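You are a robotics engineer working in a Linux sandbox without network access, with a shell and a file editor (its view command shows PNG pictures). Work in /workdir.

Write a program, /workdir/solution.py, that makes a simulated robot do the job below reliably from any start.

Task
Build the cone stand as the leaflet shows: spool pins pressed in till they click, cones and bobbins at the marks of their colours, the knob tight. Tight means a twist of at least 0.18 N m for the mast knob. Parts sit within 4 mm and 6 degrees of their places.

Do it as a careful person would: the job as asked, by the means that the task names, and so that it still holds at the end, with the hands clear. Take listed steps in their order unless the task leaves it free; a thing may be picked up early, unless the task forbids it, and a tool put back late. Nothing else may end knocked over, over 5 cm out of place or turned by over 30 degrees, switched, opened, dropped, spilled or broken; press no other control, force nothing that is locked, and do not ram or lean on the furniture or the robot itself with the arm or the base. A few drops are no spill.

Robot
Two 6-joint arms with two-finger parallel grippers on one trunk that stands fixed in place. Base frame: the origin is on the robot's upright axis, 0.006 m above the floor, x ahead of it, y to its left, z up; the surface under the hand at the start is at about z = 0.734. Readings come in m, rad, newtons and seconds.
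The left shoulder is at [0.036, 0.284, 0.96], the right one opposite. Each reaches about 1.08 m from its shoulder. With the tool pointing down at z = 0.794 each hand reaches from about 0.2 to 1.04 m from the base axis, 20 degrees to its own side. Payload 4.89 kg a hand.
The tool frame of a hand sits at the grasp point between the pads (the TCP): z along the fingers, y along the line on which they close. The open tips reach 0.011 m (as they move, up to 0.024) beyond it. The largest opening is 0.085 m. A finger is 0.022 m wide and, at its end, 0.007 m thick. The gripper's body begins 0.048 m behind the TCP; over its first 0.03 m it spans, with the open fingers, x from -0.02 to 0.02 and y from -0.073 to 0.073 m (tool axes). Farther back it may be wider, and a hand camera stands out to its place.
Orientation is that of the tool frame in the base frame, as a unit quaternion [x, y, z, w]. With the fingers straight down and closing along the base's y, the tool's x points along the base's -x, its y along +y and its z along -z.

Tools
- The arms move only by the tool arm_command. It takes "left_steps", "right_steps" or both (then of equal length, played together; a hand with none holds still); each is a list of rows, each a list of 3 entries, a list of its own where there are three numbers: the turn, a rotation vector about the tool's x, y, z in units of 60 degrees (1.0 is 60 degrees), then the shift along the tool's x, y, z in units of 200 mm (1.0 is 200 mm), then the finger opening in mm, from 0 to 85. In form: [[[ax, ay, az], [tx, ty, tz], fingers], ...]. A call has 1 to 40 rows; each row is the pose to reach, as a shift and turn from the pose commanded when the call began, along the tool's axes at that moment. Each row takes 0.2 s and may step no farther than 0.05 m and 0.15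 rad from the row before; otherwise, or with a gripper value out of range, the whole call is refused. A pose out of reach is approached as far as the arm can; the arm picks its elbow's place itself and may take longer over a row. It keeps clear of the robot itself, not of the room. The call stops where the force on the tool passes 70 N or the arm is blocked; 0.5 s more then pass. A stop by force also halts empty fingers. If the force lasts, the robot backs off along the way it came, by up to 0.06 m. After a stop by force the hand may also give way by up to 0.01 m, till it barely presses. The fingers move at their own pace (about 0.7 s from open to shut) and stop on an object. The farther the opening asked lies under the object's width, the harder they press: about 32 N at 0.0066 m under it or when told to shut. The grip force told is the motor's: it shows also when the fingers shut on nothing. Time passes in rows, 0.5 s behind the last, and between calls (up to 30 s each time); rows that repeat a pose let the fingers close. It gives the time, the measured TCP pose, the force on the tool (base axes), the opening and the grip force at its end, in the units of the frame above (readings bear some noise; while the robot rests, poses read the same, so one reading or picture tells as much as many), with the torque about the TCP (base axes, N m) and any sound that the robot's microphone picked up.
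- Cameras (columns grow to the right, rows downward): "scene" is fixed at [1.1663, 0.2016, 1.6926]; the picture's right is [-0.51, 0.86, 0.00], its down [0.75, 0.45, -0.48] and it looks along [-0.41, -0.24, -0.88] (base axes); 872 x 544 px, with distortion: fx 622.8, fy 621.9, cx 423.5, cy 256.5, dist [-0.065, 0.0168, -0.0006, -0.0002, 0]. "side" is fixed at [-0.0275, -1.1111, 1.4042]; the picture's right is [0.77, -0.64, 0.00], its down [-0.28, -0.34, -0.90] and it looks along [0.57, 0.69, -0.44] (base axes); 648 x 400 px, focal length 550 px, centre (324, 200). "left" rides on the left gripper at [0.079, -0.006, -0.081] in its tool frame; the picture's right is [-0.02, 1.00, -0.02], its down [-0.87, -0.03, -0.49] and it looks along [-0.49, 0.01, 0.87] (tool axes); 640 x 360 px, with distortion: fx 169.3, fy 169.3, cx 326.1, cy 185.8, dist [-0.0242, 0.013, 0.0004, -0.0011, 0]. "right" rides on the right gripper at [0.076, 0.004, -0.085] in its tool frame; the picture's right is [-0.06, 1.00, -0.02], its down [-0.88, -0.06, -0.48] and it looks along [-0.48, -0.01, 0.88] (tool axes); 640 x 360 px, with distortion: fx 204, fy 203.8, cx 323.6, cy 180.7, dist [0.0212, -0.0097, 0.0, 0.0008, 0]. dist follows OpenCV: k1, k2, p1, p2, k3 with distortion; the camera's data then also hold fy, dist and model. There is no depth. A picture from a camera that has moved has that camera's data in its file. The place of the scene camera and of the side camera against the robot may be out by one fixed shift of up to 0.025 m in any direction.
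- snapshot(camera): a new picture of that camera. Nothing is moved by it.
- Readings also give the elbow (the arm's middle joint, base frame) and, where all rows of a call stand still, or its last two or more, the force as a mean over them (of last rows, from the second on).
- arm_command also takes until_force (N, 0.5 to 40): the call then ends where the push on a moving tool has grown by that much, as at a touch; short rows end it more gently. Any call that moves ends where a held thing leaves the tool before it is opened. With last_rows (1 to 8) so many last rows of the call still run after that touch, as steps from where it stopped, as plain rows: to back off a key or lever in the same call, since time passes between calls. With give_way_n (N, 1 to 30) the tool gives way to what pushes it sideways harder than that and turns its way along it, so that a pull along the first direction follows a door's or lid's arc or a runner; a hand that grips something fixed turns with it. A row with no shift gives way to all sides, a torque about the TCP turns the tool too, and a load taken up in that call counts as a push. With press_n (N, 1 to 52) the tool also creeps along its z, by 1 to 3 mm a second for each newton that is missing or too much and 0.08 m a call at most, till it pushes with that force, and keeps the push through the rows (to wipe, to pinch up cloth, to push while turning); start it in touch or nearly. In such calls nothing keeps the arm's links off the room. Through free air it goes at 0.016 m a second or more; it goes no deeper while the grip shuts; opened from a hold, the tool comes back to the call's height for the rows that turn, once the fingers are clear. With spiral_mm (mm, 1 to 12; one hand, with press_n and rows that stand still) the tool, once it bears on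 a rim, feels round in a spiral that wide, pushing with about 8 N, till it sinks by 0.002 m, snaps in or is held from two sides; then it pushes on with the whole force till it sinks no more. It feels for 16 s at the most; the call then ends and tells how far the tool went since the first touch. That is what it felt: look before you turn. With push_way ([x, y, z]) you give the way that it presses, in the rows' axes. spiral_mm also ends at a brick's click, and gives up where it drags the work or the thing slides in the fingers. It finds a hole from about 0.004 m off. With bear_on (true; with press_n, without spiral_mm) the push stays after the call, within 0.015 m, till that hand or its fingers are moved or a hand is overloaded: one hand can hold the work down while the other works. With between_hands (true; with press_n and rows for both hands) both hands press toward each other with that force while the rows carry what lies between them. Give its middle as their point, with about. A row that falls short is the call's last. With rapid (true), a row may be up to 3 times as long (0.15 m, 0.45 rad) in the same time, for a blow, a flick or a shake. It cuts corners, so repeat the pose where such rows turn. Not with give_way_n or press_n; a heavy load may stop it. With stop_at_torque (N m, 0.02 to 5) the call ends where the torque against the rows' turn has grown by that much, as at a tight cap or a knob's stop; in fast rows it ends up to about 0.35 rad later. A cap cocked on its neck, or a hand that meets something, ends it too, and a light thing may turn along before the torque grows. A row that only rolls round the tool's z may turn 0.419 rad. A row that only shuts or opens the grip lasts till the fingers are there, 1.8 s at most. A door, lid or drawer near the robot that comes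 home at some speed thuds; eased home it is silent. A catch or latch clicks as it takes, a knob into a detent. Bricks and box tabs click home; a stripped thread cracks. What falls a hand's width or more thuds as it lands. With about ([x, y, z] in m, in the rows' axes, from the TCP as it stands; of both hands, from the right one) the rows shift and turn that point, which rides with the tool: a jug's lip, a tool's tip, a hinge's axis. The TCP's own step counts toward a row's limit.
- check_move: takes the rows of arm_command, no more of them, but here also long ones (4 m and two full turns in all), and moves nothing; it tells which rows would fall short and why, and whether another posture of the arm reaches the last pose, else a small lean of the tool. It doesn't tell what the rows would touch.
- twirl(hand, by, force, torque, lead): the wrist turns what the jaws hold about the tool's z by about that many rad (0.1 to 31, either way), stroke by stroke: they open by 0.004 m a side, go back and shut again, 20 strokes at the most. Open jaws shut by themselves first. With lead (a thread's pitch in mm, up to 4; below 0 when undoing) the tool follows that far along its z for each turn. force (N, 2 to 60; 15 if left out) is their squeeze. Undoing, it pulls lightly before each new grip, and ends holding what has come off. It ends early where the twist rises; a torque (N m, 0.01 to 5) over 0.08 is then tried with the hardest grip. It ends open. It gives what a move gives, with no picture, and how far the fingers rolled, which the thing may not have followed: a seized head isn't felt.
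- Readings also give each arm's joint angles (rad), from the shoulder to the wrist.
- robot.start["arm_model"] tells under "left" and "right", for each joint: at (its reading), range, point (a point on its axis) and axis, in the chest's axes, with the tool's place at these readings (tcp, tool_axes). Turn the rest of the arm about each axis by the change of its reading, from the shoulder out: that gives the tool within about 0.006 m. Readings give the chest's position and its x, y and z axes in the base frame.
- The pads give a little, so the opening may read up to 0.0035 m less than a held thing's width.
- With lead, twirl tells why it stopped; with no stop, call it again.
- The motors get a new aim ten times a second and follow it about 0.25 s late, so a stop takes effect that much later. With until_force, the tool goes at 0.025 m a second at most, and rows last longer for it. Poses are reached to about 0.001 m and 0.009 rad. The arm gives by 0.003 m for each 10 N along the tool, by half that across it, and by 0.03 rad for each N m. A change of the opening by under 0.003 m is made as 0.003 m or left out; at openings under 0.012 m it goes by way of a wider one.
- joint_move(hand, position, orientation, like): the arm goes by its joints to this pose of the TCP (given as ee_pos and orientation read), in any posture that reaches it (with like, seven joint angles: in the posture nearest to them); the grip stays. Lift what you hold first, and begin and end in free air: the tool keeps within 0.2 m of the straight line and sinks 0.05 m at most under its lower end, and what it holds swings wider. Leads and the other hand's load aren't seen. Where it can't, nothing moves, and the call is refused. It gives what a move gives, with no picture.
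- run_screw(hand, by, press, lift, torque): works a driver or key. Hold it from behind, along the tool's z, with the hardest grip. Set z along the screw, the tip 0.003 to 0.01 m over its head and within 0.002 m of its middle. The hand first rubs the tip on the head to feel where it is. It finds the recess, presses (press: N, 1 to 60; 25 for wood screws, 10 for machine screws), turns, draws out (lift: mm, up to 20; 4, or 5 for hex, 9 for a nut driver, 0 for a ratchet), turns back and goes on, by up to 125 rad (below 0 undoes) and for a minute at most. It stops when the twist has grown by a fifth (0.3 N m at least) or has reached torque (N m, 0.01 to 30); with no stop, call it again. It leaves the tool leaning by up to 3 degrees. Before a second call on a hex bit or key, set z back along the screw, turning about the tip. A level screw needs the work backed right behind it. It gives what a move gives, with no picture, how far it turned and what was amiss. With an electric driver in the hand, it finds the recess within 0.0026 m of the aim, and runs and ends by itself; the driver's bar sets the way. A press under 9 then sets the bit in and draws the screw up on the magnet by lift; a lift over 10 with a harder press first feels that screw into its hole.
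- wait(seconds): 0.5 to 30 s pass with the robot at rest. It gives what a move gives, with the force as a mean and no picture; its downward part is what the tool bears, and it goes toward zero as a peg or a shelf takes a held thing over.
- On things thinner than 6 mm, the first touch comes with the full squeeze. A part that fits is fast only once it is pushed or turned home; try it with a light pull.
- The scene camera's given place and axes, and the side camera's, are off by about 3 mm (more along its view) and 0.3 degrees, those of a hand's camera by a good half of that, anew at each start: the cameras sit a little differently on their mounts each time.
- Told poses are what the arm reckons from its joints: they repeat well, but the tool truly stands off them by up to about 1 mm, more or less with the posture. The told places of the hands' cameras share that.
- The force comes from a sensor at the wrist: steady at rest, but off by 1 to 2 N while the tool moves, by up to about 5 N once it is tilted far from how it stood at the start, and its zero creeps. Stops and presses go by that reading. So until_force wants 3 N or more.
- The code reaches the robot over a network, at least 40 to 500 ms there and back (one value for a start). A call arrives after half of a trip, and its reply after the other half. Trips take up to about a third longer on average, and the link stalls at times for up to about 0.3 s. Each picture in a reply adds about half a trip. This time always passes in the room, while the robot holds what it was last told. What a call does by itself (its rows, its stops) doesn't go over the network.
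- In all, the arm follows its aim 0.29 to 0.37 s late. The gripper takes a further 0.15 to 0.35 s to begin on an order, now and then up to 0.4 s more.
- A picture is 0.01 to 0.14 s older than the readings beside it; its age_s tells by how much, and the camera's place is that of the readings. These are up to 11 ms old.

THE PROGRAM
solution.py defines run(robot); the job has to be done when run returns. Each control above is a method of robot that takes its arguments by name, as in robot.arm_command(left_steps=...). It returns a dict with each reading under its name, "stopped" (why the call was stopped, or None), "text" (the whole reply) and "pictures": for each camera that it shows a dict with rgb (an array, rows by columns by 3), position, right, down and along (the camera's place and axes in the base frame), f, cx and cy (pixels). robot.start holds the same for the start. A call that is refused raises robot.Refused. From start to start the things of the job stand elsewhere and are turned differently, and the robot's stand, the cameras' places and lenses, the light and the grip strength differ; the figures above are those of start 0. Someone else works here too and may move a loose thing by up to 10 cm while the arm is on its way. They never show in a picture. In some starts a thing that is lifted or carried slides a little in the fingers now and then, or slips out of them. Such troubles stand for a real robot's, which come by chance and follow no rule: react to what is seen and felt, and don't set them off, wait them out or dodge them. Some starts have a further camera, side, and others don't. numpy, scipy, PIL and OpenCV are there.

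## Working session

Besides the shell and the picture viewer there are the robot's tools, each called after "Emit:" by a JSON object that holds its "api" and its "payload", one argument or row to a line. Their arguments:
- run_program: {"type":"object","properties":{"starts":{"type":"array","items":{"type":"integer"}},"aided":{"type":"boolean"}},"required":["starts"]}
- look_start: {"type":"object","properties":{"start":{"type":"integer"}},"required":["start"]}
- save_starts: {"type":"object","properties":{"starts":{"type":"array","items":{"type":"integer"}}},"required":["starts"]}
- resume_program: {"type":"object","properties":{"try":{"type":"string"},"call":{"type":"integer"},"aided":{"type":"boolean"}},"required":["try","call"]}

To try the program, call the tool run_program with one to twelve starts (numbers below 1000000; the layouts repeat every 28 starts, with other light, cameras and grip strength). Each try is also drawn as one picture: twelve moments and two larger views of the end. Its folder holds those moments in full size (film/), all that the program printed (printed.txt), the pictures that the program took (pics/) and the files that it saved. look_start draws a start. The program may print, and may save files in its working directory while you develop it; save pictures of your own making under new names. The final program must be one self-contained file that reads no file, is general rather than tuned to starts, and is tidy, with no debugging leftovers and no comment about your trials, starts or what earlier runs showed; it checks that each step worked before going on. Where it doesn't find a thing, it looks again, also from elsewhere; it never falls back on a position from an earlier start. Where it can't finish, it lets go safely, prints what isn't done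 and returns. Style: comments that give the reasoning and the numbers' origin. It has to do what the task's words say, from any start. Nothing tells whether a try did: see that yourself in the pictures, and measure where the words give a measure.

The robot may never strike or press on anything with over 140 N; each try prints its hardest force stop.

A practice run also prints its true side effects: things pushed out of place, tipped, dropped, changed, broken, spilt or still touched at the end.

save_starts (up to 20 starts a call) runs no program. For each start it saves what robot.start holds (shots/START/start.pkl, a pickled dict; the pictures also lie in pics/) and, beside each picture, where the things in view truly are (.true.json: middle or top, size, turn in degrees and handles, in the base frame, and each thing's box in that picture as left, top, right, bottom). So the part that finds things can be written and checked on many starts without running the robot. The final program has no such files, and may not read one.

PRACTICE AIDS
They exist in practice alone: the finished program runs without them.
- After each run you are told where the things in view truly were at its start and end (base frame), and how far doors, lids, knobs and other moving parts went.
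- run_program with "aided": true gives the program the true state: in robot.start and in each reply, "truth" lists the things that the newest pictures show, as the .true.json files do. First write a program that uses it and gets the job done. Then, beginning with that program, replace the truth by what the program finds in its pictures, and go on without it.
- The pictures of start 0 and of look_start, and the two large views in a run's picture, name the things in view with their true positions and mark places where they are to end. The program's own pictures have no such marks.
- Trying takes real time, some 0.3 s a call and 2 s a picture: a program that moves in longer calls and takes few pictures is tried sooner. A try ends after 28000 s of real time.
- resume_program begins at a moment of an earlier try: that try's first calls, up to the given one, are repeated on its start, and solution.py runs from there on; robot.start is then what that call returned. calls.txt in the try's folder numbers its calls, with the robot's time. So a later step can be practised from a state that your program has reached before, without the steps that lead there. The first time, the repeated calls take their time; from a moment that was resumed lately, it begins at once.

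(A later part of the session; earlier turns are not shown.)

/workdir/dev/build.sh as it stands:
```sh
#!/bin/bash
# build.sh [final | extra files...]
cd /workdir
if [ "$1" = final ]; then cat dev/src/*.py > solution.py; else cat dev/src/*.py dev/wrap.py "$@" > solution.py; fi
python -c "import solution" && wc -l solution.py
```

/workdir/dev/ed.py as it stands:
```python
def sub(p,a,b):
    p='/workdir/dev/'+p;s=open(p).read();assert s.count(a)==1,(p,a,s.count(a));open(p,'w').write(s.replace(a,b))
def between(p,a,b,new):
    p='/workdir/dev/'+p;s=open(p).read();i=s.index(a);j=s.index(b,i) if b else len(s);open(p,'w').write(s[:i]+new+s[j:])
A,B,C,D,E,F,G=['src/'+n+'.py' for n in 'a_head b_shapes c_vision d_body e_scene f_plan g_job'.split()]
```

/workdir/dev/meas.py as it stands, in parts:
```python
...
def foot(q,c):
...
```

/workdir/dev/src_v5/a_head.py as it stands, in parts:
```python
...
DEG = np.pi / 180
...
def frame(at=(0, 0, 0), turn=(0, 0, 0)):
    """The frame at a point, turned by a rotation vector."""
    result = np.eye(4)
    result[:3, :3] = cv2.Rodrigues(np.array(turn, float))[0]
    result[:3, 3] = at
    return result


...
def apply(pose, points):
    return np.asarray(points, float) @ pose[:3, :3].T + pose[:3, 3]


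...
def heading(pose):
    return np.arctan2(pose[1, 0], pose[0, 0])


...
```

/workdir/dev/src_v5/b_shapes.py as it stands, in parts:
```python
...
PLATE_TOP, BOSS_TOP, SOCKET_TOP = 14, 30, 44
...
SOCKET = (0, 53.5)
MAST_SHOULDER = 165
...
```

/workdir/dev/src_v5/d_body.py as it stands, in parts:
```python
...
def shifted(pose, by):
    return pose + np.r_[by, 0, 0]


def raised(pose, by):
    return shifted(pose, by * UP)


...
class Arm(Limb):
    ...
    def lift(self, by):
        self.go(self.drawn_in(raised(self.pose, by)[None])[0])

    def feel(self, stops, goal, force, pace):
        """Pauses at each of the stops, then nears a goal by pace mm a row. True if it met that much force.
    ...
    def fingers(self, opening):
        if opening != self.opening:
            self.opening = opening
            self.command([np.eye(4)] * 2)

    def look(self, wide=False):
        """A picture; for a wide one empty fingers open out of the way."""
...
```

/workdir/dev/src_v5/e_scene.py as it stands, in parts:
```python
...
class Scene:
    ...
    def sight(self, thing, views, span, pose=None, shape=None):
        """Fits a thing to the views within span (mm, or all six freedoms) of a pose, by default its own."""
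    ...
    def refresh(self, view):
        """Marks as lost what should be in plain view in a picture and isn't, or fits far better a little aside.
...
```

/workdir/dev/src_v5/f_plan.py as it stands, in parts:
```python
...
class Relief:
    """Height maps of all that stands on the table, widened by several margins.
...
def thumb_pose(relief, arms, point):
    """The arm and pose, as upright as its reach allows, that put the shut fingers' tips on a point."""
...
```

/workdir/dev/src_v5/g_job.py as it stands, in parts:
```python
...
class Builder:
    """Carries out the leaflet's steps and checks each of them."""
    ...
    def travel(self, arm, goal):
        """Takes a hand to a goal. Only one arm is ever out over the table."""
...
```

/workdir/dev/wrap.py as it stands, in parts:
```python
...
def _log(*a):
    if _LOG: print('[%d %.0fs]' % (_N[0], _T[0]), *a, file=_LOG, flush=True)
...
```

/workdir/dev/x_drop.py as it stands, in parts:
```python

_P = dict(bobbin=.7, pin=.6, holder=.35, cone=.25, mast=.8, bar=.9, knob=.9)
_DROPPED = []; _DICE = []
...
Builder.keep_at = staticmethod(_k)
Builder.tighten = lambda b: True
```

View /workdir/v/m.png

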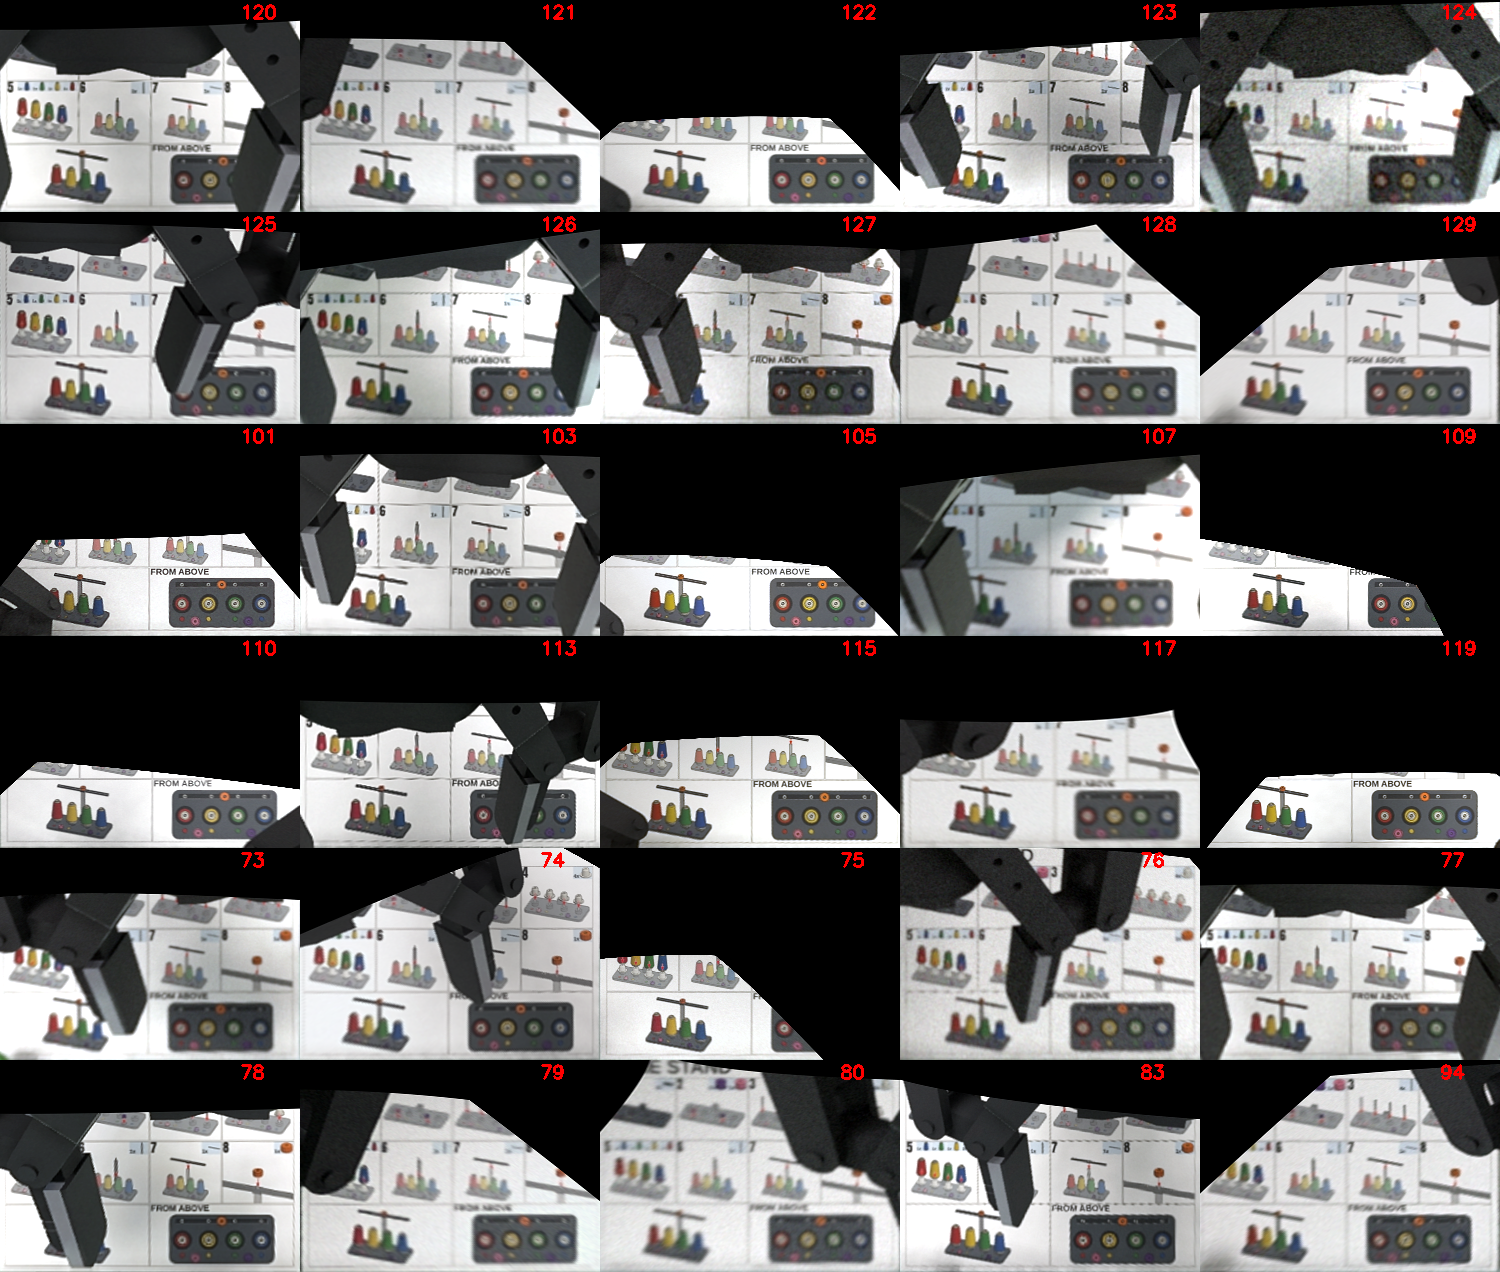

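```bash
cd /workdir && python - <<'E'
exec(open('/workdir/dev/ed.py').read())
sub('x_drop.py','Builder.tighten = lambda b: True\n','''def _play(b):
    S = b.scene; bar = [s.part for s in S.seats if s.kind == 'bar' and s.part]
    for bar in bar:
        P = S.foot.frame @ frame(S.scale * np.r_[SOCKET, PLATE_TOP + MAST_SHOULDER + 2])
        start, end = apply(P, [(-110, -38, 0), (-110, 12, 0)])
        arm, home = thumb_pose(Relief(S, [bar]), b.arms, start)
        b.travel(arm, raised(home, 50)); arm.fingers(0); arm.feel([], home, 5, 4)
        arm.feel([], shifted(home, end - start), 3.5, 1.5); arm.fingers(0); arm.lift(50); arm.fingers(60); v = arm.look()
        x = S.sight(bar, [v], (1, 1, 1, .08, .01, .01)); x = S.sight(bar, [v], (1, 1, 1, .02, .01, .01), x.frame)
        _log('PLAY %.1f m%.2f' % (heading(inv(bar.frame) @ x.frame) / DEG, x.merit))
    return True
Builder.tighten = _play
''')
sub('x_drop.py',"dict(bobbin=.7, pin=.6, holder=.35, cone=.25, mast=.8, bar=.9, knob=.9)","dict(bobbin=.3, pin=.3, holder=.3, cone=.2, mast=.8, bar=.8, knob=.3)")
E
dev/build.sh dev/x_drop.py; cat dev/drops.py
```

```text
2320 solution.py
# drops.py RUNGLOB [kinds]: what became of each dropped part
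import sys,glob,re,pickle,numpy as np
AB=[('not to be seen in','unseated'),('not to be seen','unseen'),('not where it was','moved'),('no hand can get','noreach'),('met something','met'),('shut to','width'),('does not get home','jam'),('does not meet','noboss'),('not click','noclick'),('slipped','slip'),('cannot be brought','held'),('no room','noroom'),('clear way','noway')]
for d in sorted(glob.glob('/workdir/runs/'+sys.argv[1])):
    L=open(d+'/log.txt').read().split('\n');cur=None;out=[]
    for l in L:
        m=re.match(r'\[(\d+) \d+s\] +(.*)',l)
        if not m: continue
        n,t=int(m[1]),m[2]
        if t.startswith('DROP'):
            kind=re.search('bobbin|pin |holder|cone|mast|bar|knob',t)[0].strip();z=t.split()[-1].strip(']') or t.split()[-2]
            cur=[f'{d[-3:]} {n} {kind} h{float(z):.0f}:'];out.append((kind,cur))
        elif cur:
            if t.startswith('things'):
                e=re.search(kind+r' (LOST|\[(.*?)\]( tilt (\d+))?)',t)
                if e: cur.append('L' if e[1]=='LOST' else 'e%.0f/t%s'%(np.linalg.norm(np.array(e[2].split(),float)),e[4]) if e[4] else 'F')
            elif t.startswith('SETBACK') and len(cur)>1: cur.append(next((b for a,b in AB if a in t),t[:30]))
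            elif t.startswith('MOVE'): cur.append('%s%s%d'%(re.search('bobbin|pin |holder|cone|mast|bar|knob|foot',t)[0][:3].upper(),'>t' if '-> None' in t else '',n))
            elif t.startswith('confirm') and kind in t: cur.append('OK');cur=None
            elif t.startswith('GIVEUP'): cur.append('GIVEUP');cur=None
    for k,c in out:
        if len(sys.argv)<3 or k in sys.argv[2:]: print(' '.join(c[:11]+c[11:][-1:]))
```

Emit:
{"api": "run_program", "payload": {
  "starts": [130,132,133,134,135,136,137,138],
  "aided": true
}}

```text
start 130: the program ran to its end; ended at 2519 s after 963 calls; force stops 0; side effects: none; picture: runs/017_start130/film.png
truly, at the start (base frame, m): cone stand foot middle [0.835, -0.125, 0.763], turned -91.0 degrees; cone holder middle [0.848, -0.333, 0.759], turned 145.0 degrees; thread cone middle [0.743, 0.096, 0.792], turned -21.0 degrees; cone holder middle [0.745, -0.504, 0.759], turned 136.0 degrees; thread cone middle [0.875, 0.113, 0.792], turned -102.0 degrees; cone holder middle [0.659, -0.182, 0.759], turned -89.0 degrees; thread cone middle [0.643, 0.148, 0.792], turned -104.0 degrees; cone holder middle [1.025, -0.384, 0.759], turned -40.0 degrees; thread cone middle [0.844, 0.2, 0.792], turned -86.0 degrees; wound bobbin middle [0.634, -0.075, 0.747], turned -154.0 degrees; wound bobbin middle [0.679, -0.265, 0.747], turned 32.0 degrees; guide mast middle [0.918, -0.508, 0.844], turned 81.0 degrees; thread guide bar middle [0.71, 0.302, 0.76], turned 18.0 degrees; spool pin middle [0.946, -0.337, 0.785], turned 124.0 degrees; spool pin middle [0.94, -0.378, 0.785], turned -9.0 degrees; spool pin middle [0.933, -0.419, 0.785], turned 117.0 degrees
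truly, at the end (base frame, m): cone stand foot middle [0.835, -0.125, 0.763], turned -91.0 degrees; cone holder middle [0.831, -0.165, 0.79], turned -170.0 degrees; thread cone middle [0.724, 0.042, 0.765], turned -12.0 degrees; cone holder middle [0.831, -0.246, 0.79], turned 168.0 degrees; thread cone middle [1.024, 0.0, 0.765], turned -172.0 degrees; cone holder middle [0.808, -0.383, 0.759], turned -123.0 degrees; thread cone middle [0.831, -0.164, 0.828], turned -119.0 degrees; cone holder middle [0.832, -0.085, 0.79], turned 47.0 degrees; thread cone middle [0.831, -0.245, 0.828], turned 19.0 degrees; wound bobbin middle [0.779, -0.043, 0.761], turned -154.0 degrees; wound bobbin middle [0.777, -0.206, 0.761], turned 54.0 degrees; guide mast middle [0.891, -0.126, 0.854], turned 89.0 degrees; thread guide bar middle [0.891, -0.126, 0.933], turned -95.0 degrees; spool pin middle [0.833, -0.085, 0.794], turned 63.0 degrees; spool pin middle [0.834, -0.003, 0.794], turned 104.0 degrees; spool pin middle [0.832, -0.165, 0.794], turned -129.0 degrees
GIVEUP holder
GIVEUP red cone
GIVEUP yellow cone
Not done: knob not driven home

start 132: the program ran to its end; ended at 2126 s after 793 calls; force stops 0; side effects: none; picture: runs/017_start132/film.png
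truly, at the start (base frame, m): cone stand foot middle [0.806, -0.087, 0.768], turned -108.0 degrees; cone holder middle [0.876, -0.598, 0.764], turned -62.0 degrees; thread cone middle [0.827, 0.14, 0.797], turned -156.0 degrees; cone holder middle [0.581, -0.354, 0.764], turned -11.0 degrees; thread cone middle [0.682, 0.197, 0.797], turned 129.0 degrees; cone holder middle [1.014, -0.33, 0.764], turned -61.0 degrees; thread cone middle [0.917, 0.118, 0.797], turned -66.0 degrees; cone holder middle [0.743, -0.404, 0.764], turned -115.0 degrees; thread cone middle [0.777, 0.224, 0.797], turned 66.0 degrees; wound bobbin middle [0.63, -0.026, 0.752], turned 56.0 degrees; wound bobbin middle [0.656, -0.076, 0.752], turned -95.0 degrees; guide mast middle [0.813, -0.498, 0.848], turned 83.0 degrees; thread guide bar middle [0.815, 0.339, 0.757], turned 145.0 degrees; spool pin middle [0.834, -0.328, 0.789], turned 87.0 degrees; spool pin middle [0.829, -0.369, 0.789], turned -152.0 degrees; spool pin middle [0.824, -0.41, 0.789], turned 76.0 degrees
truly, at the end (base frame, m): cone stand foot middle [0.806, -0.087, 0.768], turned -108.0 degrees; cone holder middle [0.767, -0.201, 0.794], turned 31.0 degrees; thread cone middle [0.839, 0.029, 0.832], turned -159.0 degrees; cone holder middle [0.816, -0.048, 0.794], turned 30.0 degrees; thread cone middle [0.815, -0.048, 0.832], turned 142.0 degrees; cone holder middle [0.791, -0.125, 0.794], turned -79.0 degrees; thread cone middle [0.791, -0.125, 0.832], turned -127.0 degrees; cone holder middle [0.84, 0.028, 0.794], turned -88.0 degrees; thread cone middle [0.767, -0.201, 0.832], turned -101.0 degrees; wound bobbin middle [0.777, 0.006, 0.766], turned 69.0 degrees; wound bobbin middle [0.728, -0.146, 0.766],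 turned -99.0 degrees; guide mast middle [0.858, -0.104, 0.857], turned 72.0 degrees; thread guide bar middle [0.858, -0.105, 0.936], turned 72.0 degrees; spool pin middle [0.767, -0.201, 0.799], turned 17.0 degrees; spool pin middle [0.816, -0.048, 0.799], turned -43.0 degrees; spool pin middle [0.84, 0.028, 0.799], turned 63.0 degrees
Not done: knob not driven home

start 133: the program ran to its end; ended at 3288 s after 1166 calls; force stops 3, the hardest at 76 N; side effects: none; picture: runs/017_start133/film.png
truly, at the start (base frame, m): cone stand foot middle [0.871, -0.201, 0.753], turned -128.0 degrees; cone holder middle [0.66, -0.116, 0.748], turned 160.0 degrees; thread cone middle [0.993, -0.005, 0.78], turned 27.0 degrees; cone holder middle [0.767, -0.517, 0.748], turned 174.0 degrees; thread cone middle [0.81, 0.066, 0.78], turned -78.0 degrees; cone holder middle [0.722, -0.336, 0.748], turned -60.0 degrees; thread cone middle [0.711, 0.129, 0.78], turned -86.0 degrees; cone holder middle [0.639, -0.418, 0.748], turned -99.0 degrees; thread cone middle [0.909, 0.108, 0.78], turned -139.0 degrees; wound bobbin middle [0.658, -0.249, 0.737], turned 176.0 degrees; wound bobbin middle [0.648, -0.001, 0.737], turned 144.0 degrees; guide mast middle [0.845, -0.577, 0.829], turned 63.0 degrees; thread guide bar middle [0.957, 0.287, 0.743], turned 74.0 degrees; spool pin middle [0.92, -0.431, 0.773], turned -72.0 degrees; spool pin middle [0.902, -0.466, 0.773], turned -81.0 degrees; spool pin middle [0.884, -0.501, 0.773], turned -3.0 degrees
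truly, at the end (base frame, m): cone stand foot middle [0.871, -0.201, 0.753], turned -128.0 degrees; cone holder middle [0.638, -0.177, 0.749], turned 0.0 degrees; thread cone middle [0.939, -0.109, 0.814], turned 110.0 degrees; cone holder middle [0.834, -0.417, 0.749], turned -87.0 degrees; thread cone middle [0.854, -0.177, 0.768], turned 34.0 degrees; cone holder middle [0.798, -0.289, 0.778], turned -53.0 degrees; thread cone middle [0.689, -0.153, 0.78], turned -96.0 degrees; cone holder middle [0.939, -0.109, 0.778], turned -73.0 degrees; thread cone middle [0.798, -0.288, 0.814], turned 4.0 degrees; wound bobbin middle [0.877, -0.108, 0.751], turned -176.0 degrees; wound bobbin middle [0.782, -0.228, 0.751], turned 121.0 degrees; guide mast middle [0.912, -0.233, 0.838], turned 52.0 degrees; thread guide bar middle [0.912, -0.233, 0.913], turned 49.0 degrees; spool pin middle [0.94, -0.109, 0.782], turned 67.0 degrees; spool pin middle [0.799, -0.289, 0.782], turned -122.0 degrees; spool pin middle [0.845, -0.231, 0.782], turned -159.0 degrees
GIVEUP holder holder
GIVEUP yellow cone
GIVEUP green cone
Not done: knob not driven home

start 134: the program ran to its end; ended at 1729 s after 611 calls; force stops 0; side effects: none; picture: runs/017_start134/film.png
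truly, at the start (base frame, m): cone stand foot middle [0.846, -0.135, 0.766], turned -93.0 degrees; cone holder middle [0.796, -0.548, 0.761], turned 21.0 degrees; thread cone middle [0.831, 0.105, 0.795], turned 118.0 degrees; cone holder middle [0.654, -0.614, 0.761], turned -158.0 degrees; thread cone middle [0.823, 0.182, 0.795], turned 59.0 degrees; cone holder middle [0.711, -0.401, 0.761], turned -116.0 degrees; thread cone middle [0.689, 0.138, 0.795], turned -84.0 degrees; cone holder middle [0.807, -0.642, 0.761], turned 122.0 degrees; thread cone middle [0.955, 0.142, 0.795], turned -80.0 degrees; wound bobbin middle [0.657, -0.208, 0.749], turned 148.0 degrees; wound bobbin middle [0.632, -0.12, 0.749], turned 128.0 degrees; guide mast middle [0.885, -0.544, 0.847], turned 66.0 degrees; thread guide bar middle [0.782, 0.333, 0.755], turned -39.0 degrees; spool pin middle [0.956, -0.385, 0.787], turned -78.0 degrees; spool pin middle [0.939, -0.423, 0.787], turned 147.0 degrees; spool pin middle [0.922, -0.461, 0.787], turned 21.0 degrees
truly, at the end (base frame, m): cone stand foot middle [0.846, -0.135, 0.766], turned -93.0 degrees; cone holder middle [0.846, -0.094, 0.792], turned 92.0 degrees; thread cone middle [0.851, -0.015, 0.83], turned -79.0 degrees; cone holder middle [0.851, -0.014, 0.792], turned -84.0 degrees; thread cone middle [0.846, -0.093, 0.83], turned 169.0 degrees; cone holder middle [0.841, -0.176, 0.792], turned -63.0 degrees; thread cone middle [0.841, -0.176, 0.83], turned -56.0 degrees; cone holder middle [0.836, -0.257, 0.792], turned -166.0 degrees; thread cone middle [0.836, -0.257, 0.83], turned -128.0 degrees; wound bobbin middle [0.794, -0.05, 0.764], turned 162.0 degrees; wound bobbin middle [0.785, -0.213, 0.764],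 turned 123.0 degrees; guide mast middle [0.902, -0.138, 0.856], turned -93.0 degrees; thread guide bar middle [0.902, -0.138, 0.936], turned 87.0 degrees; spool pin middle [0.836, -0.257, 0.796], turned -73.0 degrees; spool pin middle [0.851, -0.014, 0.796], turned 93.0 degrees; spool pin middle [0.841, -0.176, 0.796], turned 154.0 degrees
GIVEUP knob
Stopped: no hand can get at the next knob or its place
Not done: knob not placed

start 135: the program ran to its end; ended at 1387 s after 547 calls; force stops 0; side effects: none; picture: runs/017_start135/film.png
truly, at the start (base frame, m): cone stand foot middle [0.813, -0.22, 0.76], turned 80.0 degrees; cone holder middle [0.826, -0.567, 0.755], turned -92.0 degrees; thread cone middle [0.876, 0.108, 0.789], turned 15.0 degrees; cone holder middle [0.792, -0.654, 0.755], turned 140.0 degrees; thread cone middle [0.682, 0.041, 0.789], turned -108.0 degrees; cone holder middle [0.678, -0.436, 0.755], turned 140.0 degrees; thread cone middle [0.951, -0.012, 0.789], turned 98.0 degrees; cone holder middle [0.943, -0.231, 0.755], turned 173.0 degrees; thread cone middle [0.828, 0.025, 0.789], turned -109.0 degrees; wound bobbin middle [0.663, -0.101, 0.743], turned -112.0 degrees; wound bobbin middle [0.658, -0.139, 0.743], turned -36.0 degrees; guide mast middle [0.94, -0.549, 0.842], turned 99.0 degrees; thread guide bar middle [0.736, 0.274, 0.746], turned 121.0 degrees; spool pin middle [0.913, -0.373, 0.781], turned -73.0 degrees; spool pin middle [0.919, -0.415, 0.781], turned 131.0 degrees; spool pin middle [0.926, -0.457, 0.781], turned 56.0 degrees
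truly, at the end (base frame, m): cone stand foot middle [0.813, -0.22, 0.76], turned 80.0 degrees; cone holder middle [0.809, -0.262, 0.787], turned -41.0 degrees; thread cone middle [0.795, -0.342, 0.825], turned 100.0 degrees; cone holder middle [0.823, -0.18, 0.787], turned -65.0 degrees; thread cone middle [0.809, -0.261, 0.825], turned -87.0 degrees; cone holder middle [0.795, -0.342, 0.787], turned 116.0 degrees; thread cone middle [0.824, -0.179, 0.825], turned -166.0 degrees; cone holder middle [0.837, -0.098, 0.787], turned -151.0 degrees; thread cone middle [0.837, -0.098, 0.825], turned -103.0 degrees; wound bobbin middle [0.857, -0.312, 0.757], turned -90.0 degrees; wound bobbin middle [0.885, -0.149, 0.757], turned -45.0 degrees; guide mast middle [0.757, -0.211, 0.852], turned 80.0 degrees; thread guide bar middle [0.757, -0.211, 0.933], turned -103.0 degrees; spool pin middle [0.809, -0.262, 0.791], turned -73.0 degrees; spool pin middle [0.795, -0.343, 0.791], turned 179.0 degrees; spool pin middle [0.837, -0.098, 0.791], turned 157.0 degrees
Not done: knob not driven home

start 136: the program ran to its end; ended at 3106 s after 1106 calls; force stops 0; side effects: wj mast nut on the floor; picture: runs/017_start136/film.png
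truly, at the start (base frame, m): cone stand foot middle [0.847, -0.074, 0.761], turned -75.0 degrees; cone holder middle [0.791, -0.369, 0.757], turned 42.0 degrees; thread cone middle [0.786, 0.115, 0.788], turned 178.0 degrees; cone holder middle [0.647, -0.334, 0.757], turned 97.0 degrees; thread cone middle [0.681, 0.238, 0.788], turned -112.0 degrees; cone holder middle [0.614, -0.051, 0.757], turned -146.0 degrees; thread cone middle [0.669, 0.125, 0.788], turned -63.0 degrees; cone holder middle [0.769, -0.279, 0.757], turned 18.0 degrees; thread cone middle [0.907, 0.255, 0.788], turned 56.0 degrees; wound bobbin middle [0.681, -0.169, 0.746], turned -176.0 degrees; wound bobbin middle [0.61, 0.133, 0.746], turned 83.0 degrees; guide mast middle [0.966, -0.493, 0.837], turned 93.0 degrees; thread guide bar middle [0.901, 0.339, 0.758], turned -17.0 degrees; spool pin middle [0.957, -0.331, 0.781], turned -167.0 degrees; spool pin middle [0.959, -0.37, 0.781], turned -114.0 degrees; spool pin middle [0.961, -0.409, 0.781], turned -67.0 degrees
truly, at the end (base frame, m): cone stand foot middle [0.847, -0.074, 0.761], turned -75.0 degrees; cone holder middle [0.874, -0.185, 0.786], turned 12.0 degrees; thread cone middle [0.816, 0.036, 0.821], turned 144.0 degrees; cone holder middle [0.836, -0.038, 0.786], turned 160.0 degrees; thread cone middle [0.836, -0.037, 0.821], turned -81.0 degrees; cone holder middle [0.816, 0.036, 0.786], turned -145.0 degrees; thread cone middle [0.855, -0.112, 0.821], turned 152.0 degrees; cone holder middle [0.855, -0.111, 0.786], turned -14.0 degrees; thread cone middle [0.874, -0.184, 0.821], turned 102.0 degrees; wound bobbin middle [0.777, -0.014, 0.759], turned -16.0 degrees; wound bobbin middle [0.815, -0.16, 0.759],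 turned -67.0 degrees; guide mast middle [0.898, -0.061, 0.846], turned 104.0 degrees; thread guide bar middle [0.898, -0.061, 0.92], turned -75.0 degrees; spool pin middle [0.855, -0.111, 0.79], turned -25.0 degrees; spool pin middle [0.836, -0.038, 0.79], turned 168.0 degrees; spool pin middle [0.816, 0.036, 0.79], turned -40.0 degrees
GIVEUP knob
Stopped: the knob is not where it was
Not done: knob not placed

start 137: the program ran to its end; ended at 1073 s after 431 calls; force stops 0; side effects: none; picture: runs/017_start137/film.png
truly, at the start (base frame, m): cone stand foot middle [0.826, -0.018, 0.769], turned 163.0 degrees; cone holder middle [0.961, -0.398, 0.764], turned 58.0 degrees; thread cone middle [0.765, 0.14, 0.797], turned -153.0 degrees; cone holder middle [0.634, -0.177, 0.764], turned -108.0 degrees; thread cone middle [0.61, 0.256, 0.797], turned 19.0 degrees; cone holder middle [0.863, -0.241, 0.764], turned 79.0 degrees; thread cone middle [0.846, 0.244, 0.797], turned -86.0 degrees; cone holder middle [0.656, -0.287, 0.764], turned 66.0 degrees; thread cone middle [0.686, 0.149, 0.797], turned 65.0 degrees; wound bobbin middle [0.61, -0.027, 0.752], turned -43.0 degrees; wound bobbin middle [0.629, 0.096, 0.752], turned -21.0 degrees; guide mast middle [0.825, -0.501, 0.847], turned 96.0 degrees; thread guide bar middle [0.737, 0.425, 0.752], turned -158.0 degrees; spool pin middle [0.806, -0.333, 0.789], turned -72.0 degrees; spool pin middle [0.811, -0.373, 0.789], turned 129.0 degrees; spool pin middle [0.815, -0.413, 0.789], turned -151.0 degrees
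truly, at the end (base frame, m): cone stand foot middle [0.826, -0.018, 0.769], turned 163.0 degrees; cone holder middle [0.714, 0.019, 0.794], turned 87.0 degrees; thread cone middle [0.94, -0.05, 0.831], turned -139.0 degrees; cone holder middle [0.864, -0.027, 0.794], turned -110.0 degrees; thread cone middle [0.864, -0.027, 0.831], turned -13.0 degrees; cone holder middle [0.79, -0.005, 0.794], turned 69.0 degrees; thread cone middle [0.79, -0.005, 0.831], turned -103.0 degrees; cone holder middle [0.941, -0.05, 0.794], turned 77.0 degrees; thread cone middle [0.714, 0.019, 0.831], turned 63.0 degrees; wound bobbin middle [0.918, 0.011, 0.767], turned -18.0 degrees; wound bobbin middle [0.767, 0.057, 0.767], turned 8.0 degrees; guide mast middle [0.811, -0.07, 0.857], turned 163.0 degrees; thread guide bar middle [0.811, -0.07, 0.934], turned 159.0 degrees; spool pin middle [0.941, -0.051, 0.799], turned 69.0 degrees; spool pin middle [0.865, -0.027, 0.799], turned -137.0 degrees; spool pin middle [0.789, -0.004, 0.799], turned -39.0 degrees
Not done: knob not driven home

start 138: the program ran to its end; ended at 2179 s after 824 calls; force stops 0; side effects: wj guide on the floor; picture: runs/017_start138/film.png
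truly, at the start (base frame, m): cone stand foot middle [0.832, 0.035, 0.758], turned -80.0 degrees; cone holder middle [0.764, -0.289, 0.753], turned 104.0 degrees; thread cone middle [0.696, 0.192, 0.786], turned 27.0 degrees; cone holder middle [0.691, 0.023, 0.753], turned -125.0 degrees; thread cone middle [1.003, 0.253, 0.786], turned 147.0 degrees; cone holder middle [0.857, -0.184, 0.753], turned 20.0 degrees; thread cone middle [0.892, 0.242, 0.786], turned 1.0 degrees; cone holder middle [1.058, -0.342, 0.753], turned 62.0 degrees; thread cone middle [0.728, 0.288, 0.786], turned -106.0 degrees; wound bobbin middle [0.639, 0.141, 0.741], turned 32.0 degrees; wound bobbin middle [0.809, 0.286, 0.741], turned -100.0 degrees; guide mast middle [0.916, -0.399, 0.837], turned 91.0 degrees; thread guide bar middle [0.823, 0.534, 0.741], turned 26.0 degrees; spool pin middle [0.944, -0.218, 0.779], turned -157.0 degrees; spool pin middle [0.941, -0.259, 0.779], turned 36.0 degrees; spool pin middle [0.939, -0.3, 0.779], turned 119.0 degrees
truly, at the end (base frame, m): cone stand foot middle [0.832, 0.035, 0.758], turned -80.0 degrees; cone holder middle [0.85, -0.084, 0.784], turned 160.0 degrees; thread cone middle [0.809, 0.152, 0.821], turned -8.0 degrees; cone holder middle [0.836, -0.006, 0.784], turned -100.0 degrees; thread cone middle [0.823, 0.072, 0.821], turned 113.0 degrees; cone holder middle [0.809, 0.152, 0.784], turned -107.0 degrees; thread cone middle [0.836, -0.006, 0.821], turned -20.0 degrees; cone holder middle [0.823, 0.073, 0.784], turned 149.0 degrees; thread cone middle [0.851, -0.084, 0.821], turned 9.0 degrees; wound bobbin middle [0.763, 0.103, 0.756], turned -97.0 degrees; wound bobbin middle [0.791, -0.054, 0.756], turned -36.0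 degrees; guide mast middle [0.886, 0.044, 0.846], turned 100.0 degrees; thread guide bar middle [0.526, -0.299, 0.005], turned -136.0 degrees; spool pin middle [0.823, 0.073, 0.788], turned -143.0 degrees; spool pin middle [0.808, 0.152, 0.788], turned 20.0 degrees; spool pin middle [0.836, -0.006, 0.788], turned 125.0 degrees
GIVEUP bar
GIVEUP knob
Stopped: no hand can get at the next knob or its place
Not done: knob not placed
```

```bash
cd /workdir && dev/build.sh final; python dev/drops.py '017*'; grep -h -e PLAY -e END runs/017*/log.txt | tr '\n' ' '
```

```text
2180 solution.py
130 57 bobbin h67: e1/t0 BOB83 OK
130 149 pin h100: e4/t90 PIN176 OK
130 200 pin h100: e52/t177 HOL>t226 moved e51/t177 HOL>t251 moved HOL>t277 noreach e1/t177 PIN310 OK
130 614 cone h142: e1/t94 CON>t640 CON651 jam jam CON672 jam jam CON692 jam GIVEUP
130 787 cone h167: e1/t94 noreach e1/t94 noreach e1/t94 noreach GIVEUP
130 903 bar h68: e1/t4 BAR930 OK
132 71 bobbin h67: e0/t180 BOB96 OK
132 145 pin h158: e2/t90 PIN173 OK
132 211 holder h68: e1/t0 HOL237 moved e1/t0 HOL263 moved e1/t0 HOL288 OK
132 306 holder h99: e1/t0 HOL332 OK
132 350 holder h133: e1/t31 HOL377 OK
132 497 mast h195: e21/t90 MAS>t523 MAS535 jam jam e1/t90 MAS670 OK
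132 719 knob h76: F KNO747 unseated F
133 112 pin h95: e1/t90 PIN138 OK
133 168 pin h126: e47/t0 PIN196 OK
133 218 holder h128: e1/t112 HOL>t245 width e1/t112 HOL>t275 width e1/t112 HOL>t306 width L OK
133 379 holder h127: L e29/t0 HOL432 OK
133 936 mast h184: e1/t0 MAS962 OK
133 981 bar h47: e1/t0 BAR1007 met e1/t0 BAR>t1038 met e1/t0 BAR1069 met e1/t0 OK
134 115 pin h100: e2/t90 PIN142 OK
134 246 holder h135: e1/t0 HOL273 OK
134 375 mast h196: e0/t90 MAS401 OK
134 423 bar h56: e1/t0 BAR449 OK
134 470 knob h244: F noreach F noreach F noreach F noreach F noreach GIVEUP
135 121 pin h100: e4/t0 PIN148 slip e1/t0 PIN176 slip e18/t0 PIN205 slip e1/t0 OK
135 296 holder h136: e1/t0 HOL322 OK
135 438 mast h199: e2/t0 MAS464 OK
135 497 knob h78: F KNO527 OK
136 57 bobbin h62: e1/t0 BOB83 OK
136 103 knob h72: L F CON>t156
136 163 cone h108: e1/t0 noreach noreach noreach noreach BOB278 PIN292
136 301 pin h94: e8/t107 PIN330 moved OK
136 411 pin h154: e6/t71 PIN439 OK
136 478 pin h154: e1/t3 PIN505 OK
136 616 cone h159: e0/t94 CON643 OK
137 60 bobbin h65: e1/t0 BOB85 OK
137 133 pin h97: e1/t90 PIN160 OK
137 249 holder h68: e1/t0 HOL275 OK
138 96 bobbin h66: e62/t1 BOB121 OK
138 143 pin h157: e1/t90 PIN171 OK
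138 383 mast h191: e1/t3 MAS410 OK
138 430 bar h140: e2/t180 BAR>t457 BAR470 moved L e816/t90 BAR>t520 moved L e812/t90 GIVEUP
138 678 knob h240: F noreach F noreach F noreach F noreach F noreach GIVEUP
[961 2512s] PLAY -4.6 m0.79 [963 2519s] END cpu 930 real 4140 rss 375 [791 2119s] PLAY -0.7 m0.78 [793 2126s] END cpu 615 real 3702 rss 390 [1164 3281s] PLAY -2.9 m0.80 [1166 3288s] END cpu 2285 real 5559 rss 510 [611 1729s] END cpu 535 real 2375 rss 375 [545 1381s] PLAY -3.6 m0.95 [547 1387s] END cpu 445 real 2014 rss 377 [1106 3106s] END cpu 947 real 3916 rss 534 [429 1066s] PLAY -3.8 m0.94 [431 1073s] END cpu 273 real 1661 rss 371 [824 2179s] END cpu 1562 real 4104 rss 567 
```

```bash
cd /workdir && cat > dev/sec <<'E'
#!/bin/bash
# sec RUN FROM TO [width] [all]: log lines between two calls
awk -v a=$2 -v b=$3 '{n=substr($1,2)+0} n>=a && n<=b' /workdir/runs/$1/log.txt | grep -v -e "${5:-cmd}" | sed 's/  */ /g; s/ cpu [0-9]*//; s/refresh.*MISSED/MISSED/' | grep -v refresh | cut -c1-${4:-150}
E
chmod +x dev/sec; dev/sec 017_start130 440 530 | head -24; echo; dev/sec 017_start130 640 672; echo; dev/sec 017_start132 237 290; echo;  dev/sec 017_start132 523 670; dev/sec 017_start132 745 790
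```

```text
[472 1236s] SETBACK the holder does not get home; it ends 35 mm above its seat
[474 1240s] grip [-0.5 0.04 0. ] s0.43 sh0.67 [-1.48 0.12 0. ] s0.48 sh0.65 ERR [ 1.4 -0.8 -2. ] tilt 0
[475 1243s] THREAD holder calls 1 gap -1.4
[477 1246s] MOVE right holder cost 0.0 yaw -15 lean 0 grip [ 0. 0. 32.] -> pin [ 831. -247. 772.]
[482 1257s] picked w 33.5 of 34.8 merit 0.84 ERR [ 0.1 -0.8 -51.4] tilt 0
[484 1260s] grip [0.16 0.09 0. ] s0.56 sh0.64 [0.43 0.06 0. ] s0.57 sh0.64 ERR [ 0.4 -1. -0.2] tilt 0
[530 1369s] SETBACK the holder does not get home; it ends 36 mm above its seat

[640 1616s] things red cone [-0.1 -0.9 0.5] tilt 94;
[640 1616s] MOVE left red cone cost 5.7 yaw -86 lean 0 grip [-11. 0. 68.] -> None [ 634. -210. 771.]
[646 1663s] picked w 50.3 of 49.0 merit 0.74 ERR [ 0.7 0.2 -67.5] tilt 94
[648 1667s] grip [-0.17 0.04 0. ] s0.52 sh0.98 [-0.38 0.04 0. ] s0.52 sh0.98 ERR [0.4 0.6 0.9] tilt 94
[649 1670s] THREAD cone calls 1 gap -0.1
[651 1674s] MOVE right red cone cost 1.3 yaw 90 lean -48 grip [-8. 0. 95.] -> pin [834. -4. 776.]
[658 1695s] picked w 47.6 of 46.0 merit 0.69 ERR [ 0.4 0.4 -75.5] tilt 94
[661 1702s] grip [-0.24 -0.05 -0. ] s0.41 sh1.00 [-0.53 -0.01 -0. ] s0.41 sh1.00 ERR [ 0.3 -1. 0.6] tilt 1
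[663 1711s] SETBACK the red cone does not get home; it ends -10 mm above its seat
[665 1713s] grip [-0.3 0.01 -0. ] s0.41 sh1.00 [-0.62 -0.03 -0. ] s0.42 sh1.00 ERR [ 0.2 -0.8 0.6] tilt 1
[667 1722s] SETBACK the red cone does not get home; it ends -10 mm above its seat
[669 1725s] grip [-0.3 -0.12 -0. ] s0.43 sh1.00 [-0.54 -0.11 -0. ] s0.44 sh1.00 ERR [ 0.4 -0.7 0.2] tilt 1
[670 1729s] THREAD cone calls 1 gap 1.2
[672 1732s] MOVE left red cone cost 0.1 yaw -15 lean 6 grip [-1. 0. 87.] -> pin [834. -4. 776.]

[237 620s] things holder [ 0.5 -0.7 -0.8] tilt 0;
[237 620s] MOVE right holder cost 0.1 yaw -0 lean 6 grip [-1. 0. 33.] -> pin [840. 28. 776.]
[239 651s] MISSED holder
[239 651s] SETBACK the holder is not where it was
[263 700s] things holder [ 0.5 -0.3 -0.8] tilt 0;
[263 700s] MOVE right holder cost 0.1 yaw -0 lean 6 grip [-1. 0. 33.] -> pin [840. 28. 776.]
[265 729s] MISSED holder
[265 729s] SETBACK the holder is not where it was
[288 777s] things holder [ 0.4 -0.3 -0.8] tilt 0;
[288 777s] MOVE right holder cost 0.1 yaw -0 lean 6 grip [-1. 0. 33.] -> pin [840. 28. 776.]

[523 1397s] things mast [-18.4 10.8 -0.7] tilt 90;
[523 1397s] MOVE right mast cost 5.3 yaw 150 lean -8 grip [ -0. 21. 125.] -> None [581. -96. 750.]
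[529 1441s] picked w 18.3 of 18.5 merit 0.75 ERR [-19.4 11.5 -33.7] tilt 90
[532 1448s] grip [-0.01 0.09 0. ] s0.50 sh0.80 [0.02 0.08 0. ] s0.50 sh0.80 ERR [-0.4 23.3 -0.5] tilt 90
[533 1452s] THREAD mast calls 1 gap -0.3
[535 1455s] MOVE right mast cost 1.2 yaw 90 lean -48 grip [ -0. 20. 169.] -> foot [ 858. -104. 760.]
[540 1467s] picked w 18.3 of 18.5 merit 0.55 ERR [ 0.7 25.2 -33.7] tilt 90
[543 1476s] grip [0.05 0.04 0. ] s0.41 sh0.89 [0.03 0.04 0. ] s0.41 sh0.89 ERR [ 0.4 -0. 25.6] tilt 180
[589 1597s] SETBACK the mast does not get home; it ends 32 mm above its seat
[591 1599s] grip [-0.22 -0.09 -0. ] s0.32 sh0.89 [ 9.71 -0.11 -0. ] s0.39 sh0.93 ERR [-0.6 0.5 25.6] tilt 179
[642 1731s] SETBACK the mast does not get home; it ends 27 mm above its seat
[670 1795s] things mast [-0.4 1. -0.7] tilt 90;
[670 1795s] MOVE left mast cost 1.2 yaw -90 lean -48 grip [ -0. 20. 169.] -> foot [ 858. -104. 760.]
[747 2009s] things knob [758. 138. 759.];
[747 2009s] MOVE left knob cost 1.2 yaw -16 lean 40 grip [-13. -0. 26.] -> mast [ 858. -104. 941.]
[753 2030s] picked w 28.8 of 26.9 merit 0.98 
[756 2038s] grip [-0.02 -0.15 -0. ] s0.53 sh0.94 [-0.19 -0.16 -0. ] s0.53 sh0.94 
[757 2043s] THREAD knob calls 1 gap 7.5
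[760 2046s] SETBACK the knob is not to be seen in its seat
[783 2092s] things knob [ 859. -105. 947.];
```

```bash
cd /workdir && dev/sec 017_start130 395 432 170 XXX | sed "s/{'until_force': //" | head -32; echo ...; dev/sec 017_start130 470 490 170 XXX | sed "s/{'until_force': //"| head -24;  dev/sec 017_start130 529 610 | head -20
```

```text
[395 1055s] cmd 5} l changed by as much as was asked; the comman z 0.8406 F [-1.0, -0.7, 1.4] Tz 0.0 w 0.0339
[396 1058s] cmd 5} l changed by as much as was asked; the comman z 0.8406 F [-0.5, -0.5, 1.5] Tz 0.03 w 0.0339
[397 1060s] cmd 5} l changed by as much as was asked; the comman z 0.8405 F [-0.8, -0.6, 2.2] Tz 0.01 w 0.0339
[398 1062s] cmd 5} l changed by as much as was asked; the comman z 0.8405 F [-0.9, -0.5, 2.0] Tz 0.02 w 0.0339
[399 1064s] cmd 5} l changed by as much as was asked; the comman z 0.8405 F [-0.8, -0.4, 1.5] Tz -0.01 w 0.0339
[400 1067s] cmd 5} l changed by as much as was asked; the comman z 0.8404 F [-0.8, -0.7, 1.4] Tz 0.0 w 0.0339
[401 1069s] cmd 5} l changed by as much as was asked; the comman z 0.8405 F [-0.5, -0.8, 1.4] Tz 0.01 w 0.0339
[402 1072s] cmd 5} l changed by as much as was asked; the comman z 0.8403 F [-0.3, -0.3, 1.9] Tz 0.01 w 0.0339
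[403 1074s] cmd 5} l changed by as much as was asked; the comman z 0.8405 F [-0.6, -1.0, 1.4] Tz -0.01 w 0.0339
[404 1077s] cmd 5} l changed by as much as was asked; the comman z 0.8403 F [-0.4, -0.6, 1.3] Tz 0.01 w 0.0339
[405 1079s] cmd 5} l changed by as much as was asked; the comman z 0.8403 F [-0.8, -0.5, 1.6] Tz 0.01 w 0.0339
[406 1082s] cmd 5} l changed by as much as was asked; the comman z 0.8403 F [-0.7, -0.7, 1.3] Tz 0.01 w 0.0339
[407 1084s] cmd 5} l changed by as much as was asked; the comman z 0.8402 F [-0.7, -0.8, 1.9] Tz 0.04 w 0.0339
[408 1086s] cmd 5} l changed by as much as was asked; the comman z 0.8402 F [-0.6, -0.4, 1.7] Tz 0.02 w 0.0339
[409 1089s] cmd 5} l changed by as much as was asked; the comman z 0.8404 F [-1.0, -0.5, 2.2] Tz 0.02 w 0.0339
[410 1091s] cmd 5} l changed by as much as was asked; the comman z 0.8404 F [-0.8, -0.5, 1.6] Tz 0.01 w 0.0339
[411 1094s] cmd 5} l changed by as much as was asked; the comman z 0.8404 F [-0.7, -0.7, 2.3] Tz 0.01 w 0.0339
[412 1096s] cmd 5} l changed by as much as was asked; the comman z 0.8402 F [-0.3, -0.5, 2.1] Tz 0.02 w 0.0339
[413 1098s] cmd 5} l changed by as much as was asked; the comman z 0.8402 F [-0.7, -0.4, 1.8] Tz 0.02 w 0.0339
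[414 1101s] cmd 5} l changed by as much as was asked; the comman z 0.8402 F [-0.3, -0.5, 2.1] Tz 0.01 w 0.0339
[415 1103s] cmd 5} l changed by as much as was asked; the comman z 0.8402 F [-0.3, -0.4, 1.7] Tz 0.0 w 0.0339
[416 1106s] cmd 5} l changed by as much as was asked; the comman z 0.8403 F [-0.7, -0.3, 1.6] Tz -0.01 w 0.0339
[417 1108s] cmd 5} l changed by as much as was asked; the comman z 0.8399 F [-1.1, -0.7, 1.8] Tz 0.01 w 0.0339
[418 1111s] cmd 5} l changed by as much as was asked; the comman z 0.84 F [-0.7, -0.4, 1.6] Tz 0.01 w 0.0339
[419 1113s] cmd 5} l changed by as much as was asked; the comman z 0.8403 F [-0.4, -0.3, 1.6] Tz 0.0 w 0.0339
[420 1116s] cmd 5} l changed by as much as was asked; the comman z 0.8401 F [-0.7, 0.0, 2.0] Tz 0.0 w 0.0339
[421 1118s] cmd 5} l changed by as much as was asked; the comman z 0.8401 F [-0.7, -0.3, 1.7] Tz 0.01 w 0.0339
[422 1121s] cmd 5} l changed by as much as was asked; the comman z 0.84 F [-1.0, -0.6, 2.5] Tz 0.01 w 0.0339
[423 1123s] cmd 5} l changed by as much as was asked; the comman z 0.8399 F [-0.3, -0.2, 1.2] Tz 0.02 w 0.0339
[424 1125s] SETBACK the holder does not get home; it ends 36 mm above its seat
[426 1126s] grip [-0.19 0.11 0. ] s0.51 sh0.66 [-0.5 0.12 0. ] s0.53 sh0.66 ERR [ 1.1 -1.6 -0.4] tilt 0
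[427 1131s] cmd 5} l changed by as much as was asked; the comman z 0.8398 F [-0.5, -0.6, 1.4] Tz 0.01 w 0.0339
...
[470 1232s] cmd 5} l changed by as much as was asked; the comman z 0.8392 F [-1.1, -0.5, 2.4] Tz 0.01 w 0.0339
[471 1235s] cmd 5} l changed by as much as was asked; the comman z 0.8392 F [-1.0, -0.3, 2.2] Tz 0.01 w 0.0339
[472 1236s] SETBACK the holder does not get home; it ends 35 mm above its seat
[474 1240s] grip [-0.5 0.04 0. ] s0.43 sh0.67 [-1.48 0.12 0. ] s0.48 sh0.65 ERR [ 1.4 -0.8 -2. ] tilt 0
[475 1243s] cmd 5} l changed by as much as was asked; the comman z 0.7717 F [-0.5, -0.5, 1.8] Tz 0.03 w 0.0339
[475 1243s] THREAD holder calls 1 gap -1.4
[477 1246s] MOVE right holder cost 0.0 yaw -15 lean 0 grip [ 0. 0. 32.] -> pin [ 831. -247. 772.]
[480 1253s] cmd 7} - z 0.7736 F [-1.0, -0.1, 1.1] Tz 0.01 w 0.048
[482 1257s] picked w 33.5 of 34.8 merit 0.84 ERR [ 0.1 -0.8 -51.4] tilt 0
[484 1260s] grip [0.16 0.09 0. ] s0.56 sh0.64 [0.43 0.06 0. ] s0.57 sh0.64 ERR [ 0.4 -1. -0.2] tilt 0
[485 1264s] cmd 5} l changed by as much as was asked; the comman z 0.8412 F [-0.9, -0.7, 2.0] Tz 0.01 w 0.0335
[486 1267s] cmd 5} l changed by as much as was asked; the comman z 0.841 F [-1.0, -0.1, 2.1] Tz 0.01 w 0.0335
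[487 1269s] cmd 5} l changed by as much as was asked; the comman z 0.8413 F [-0.7, -0.3, 1.9] Tz 0.01 w 0.0335
[488 1271s] cmd 5} l changed by as much as was asked; the comman z 0.8414 F [-0.6, -0.1, 2.0] Tz 0.01 w 0.0335
[489 1273s] cmd 5} l changed by as much as was asked; the comman z 0.8412 F [-1.0, -0.3, 1.9] Tz 0.01 w 0.0335
[490 1276s] cmd 5} l changed by as much as was asked; the comman z 0.8413 F [-1.1, 0.0, 2.1] Tz 0.02 w 0.0335
[530 1369s] SETBACK the holder does not get home; it ends 36 mm above its seat
[532 1371s] grip [-0.25 0.06 0. ] s0.51 sh0.64 [-0.8 0.19 0. ] s0.53 sh0.62 ERR [ 0.5 -1. -1. ] tilt 0
[578 1480s] SETBACK the holder does not get home; it ends 35 mm above its seat
[580 1484s] grip [-0.41 0.06 0. ] s0.40 sh0.64 [-1.46 0.13 0. ] s0.46 sh0.61 ERR [ 0.8 -1. -1.7] tilt 0
[581 1488s] THREAD holder calls 1 gap -1.6
[583 1490s] GIVEUP holder
[583 1490s] MOVE right holder cost 0.3 yaw -1 lean 0 grip [ 0. 0. 32.] -> pin [ 831. -247. 772.]
[588 1502s] picked w 35.1 of 34.8 merit 0.84 ERR [ 0.1 0.2 -51.3] tilt 0
[590 1505s] grip [-0.15 0.01 0. ] s0.52 sh0.69 [-0.47 0.01 0. ] s0.51 sh0.66 ERR [ 0.1 -1.2 0.2] tilt 0
[591 1512s] THREAD holder calls 1 gap 0.1
[594 1515s] confirm holder m0.83 sh0.91 [ 0.23 -0.58 1.06] t0.0 ERR [-0.1 -0.8 -0.3] tilt 0
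[594 1515s] MOVE right holder cost 1.1 yaw -150 lean -24 grip [ 5. 0. 39.] -> pin [833. -85. 772.]
[600 1531s] picked w 32.8 of 33.7 merit 0.80 ERR [ 0.4 -0.5 -46.4] tilt 0
[602 1536s] grip [-0.04 -0.1 0. ] s0.67 sh0.64 [-0.96 -0.12 0. ] s0.67 sh0.64 ERR [ 0.7 -0.2 0.3] tilt 0
[603 1543s] THREAD holder calls 1 gap 0.2
[606 1546s] confirm holder m0.89 sh0.92 [ 0.12 -0.41 1.71] t0.2 ERR [ 1.1 0.1 -0.3] tilt 0
[606 1546s] MOVE left red cone cost 0.1 yaw -15 lean 6 grip [-1. 0. 87.] -> pin [834. -4. 776.]
```

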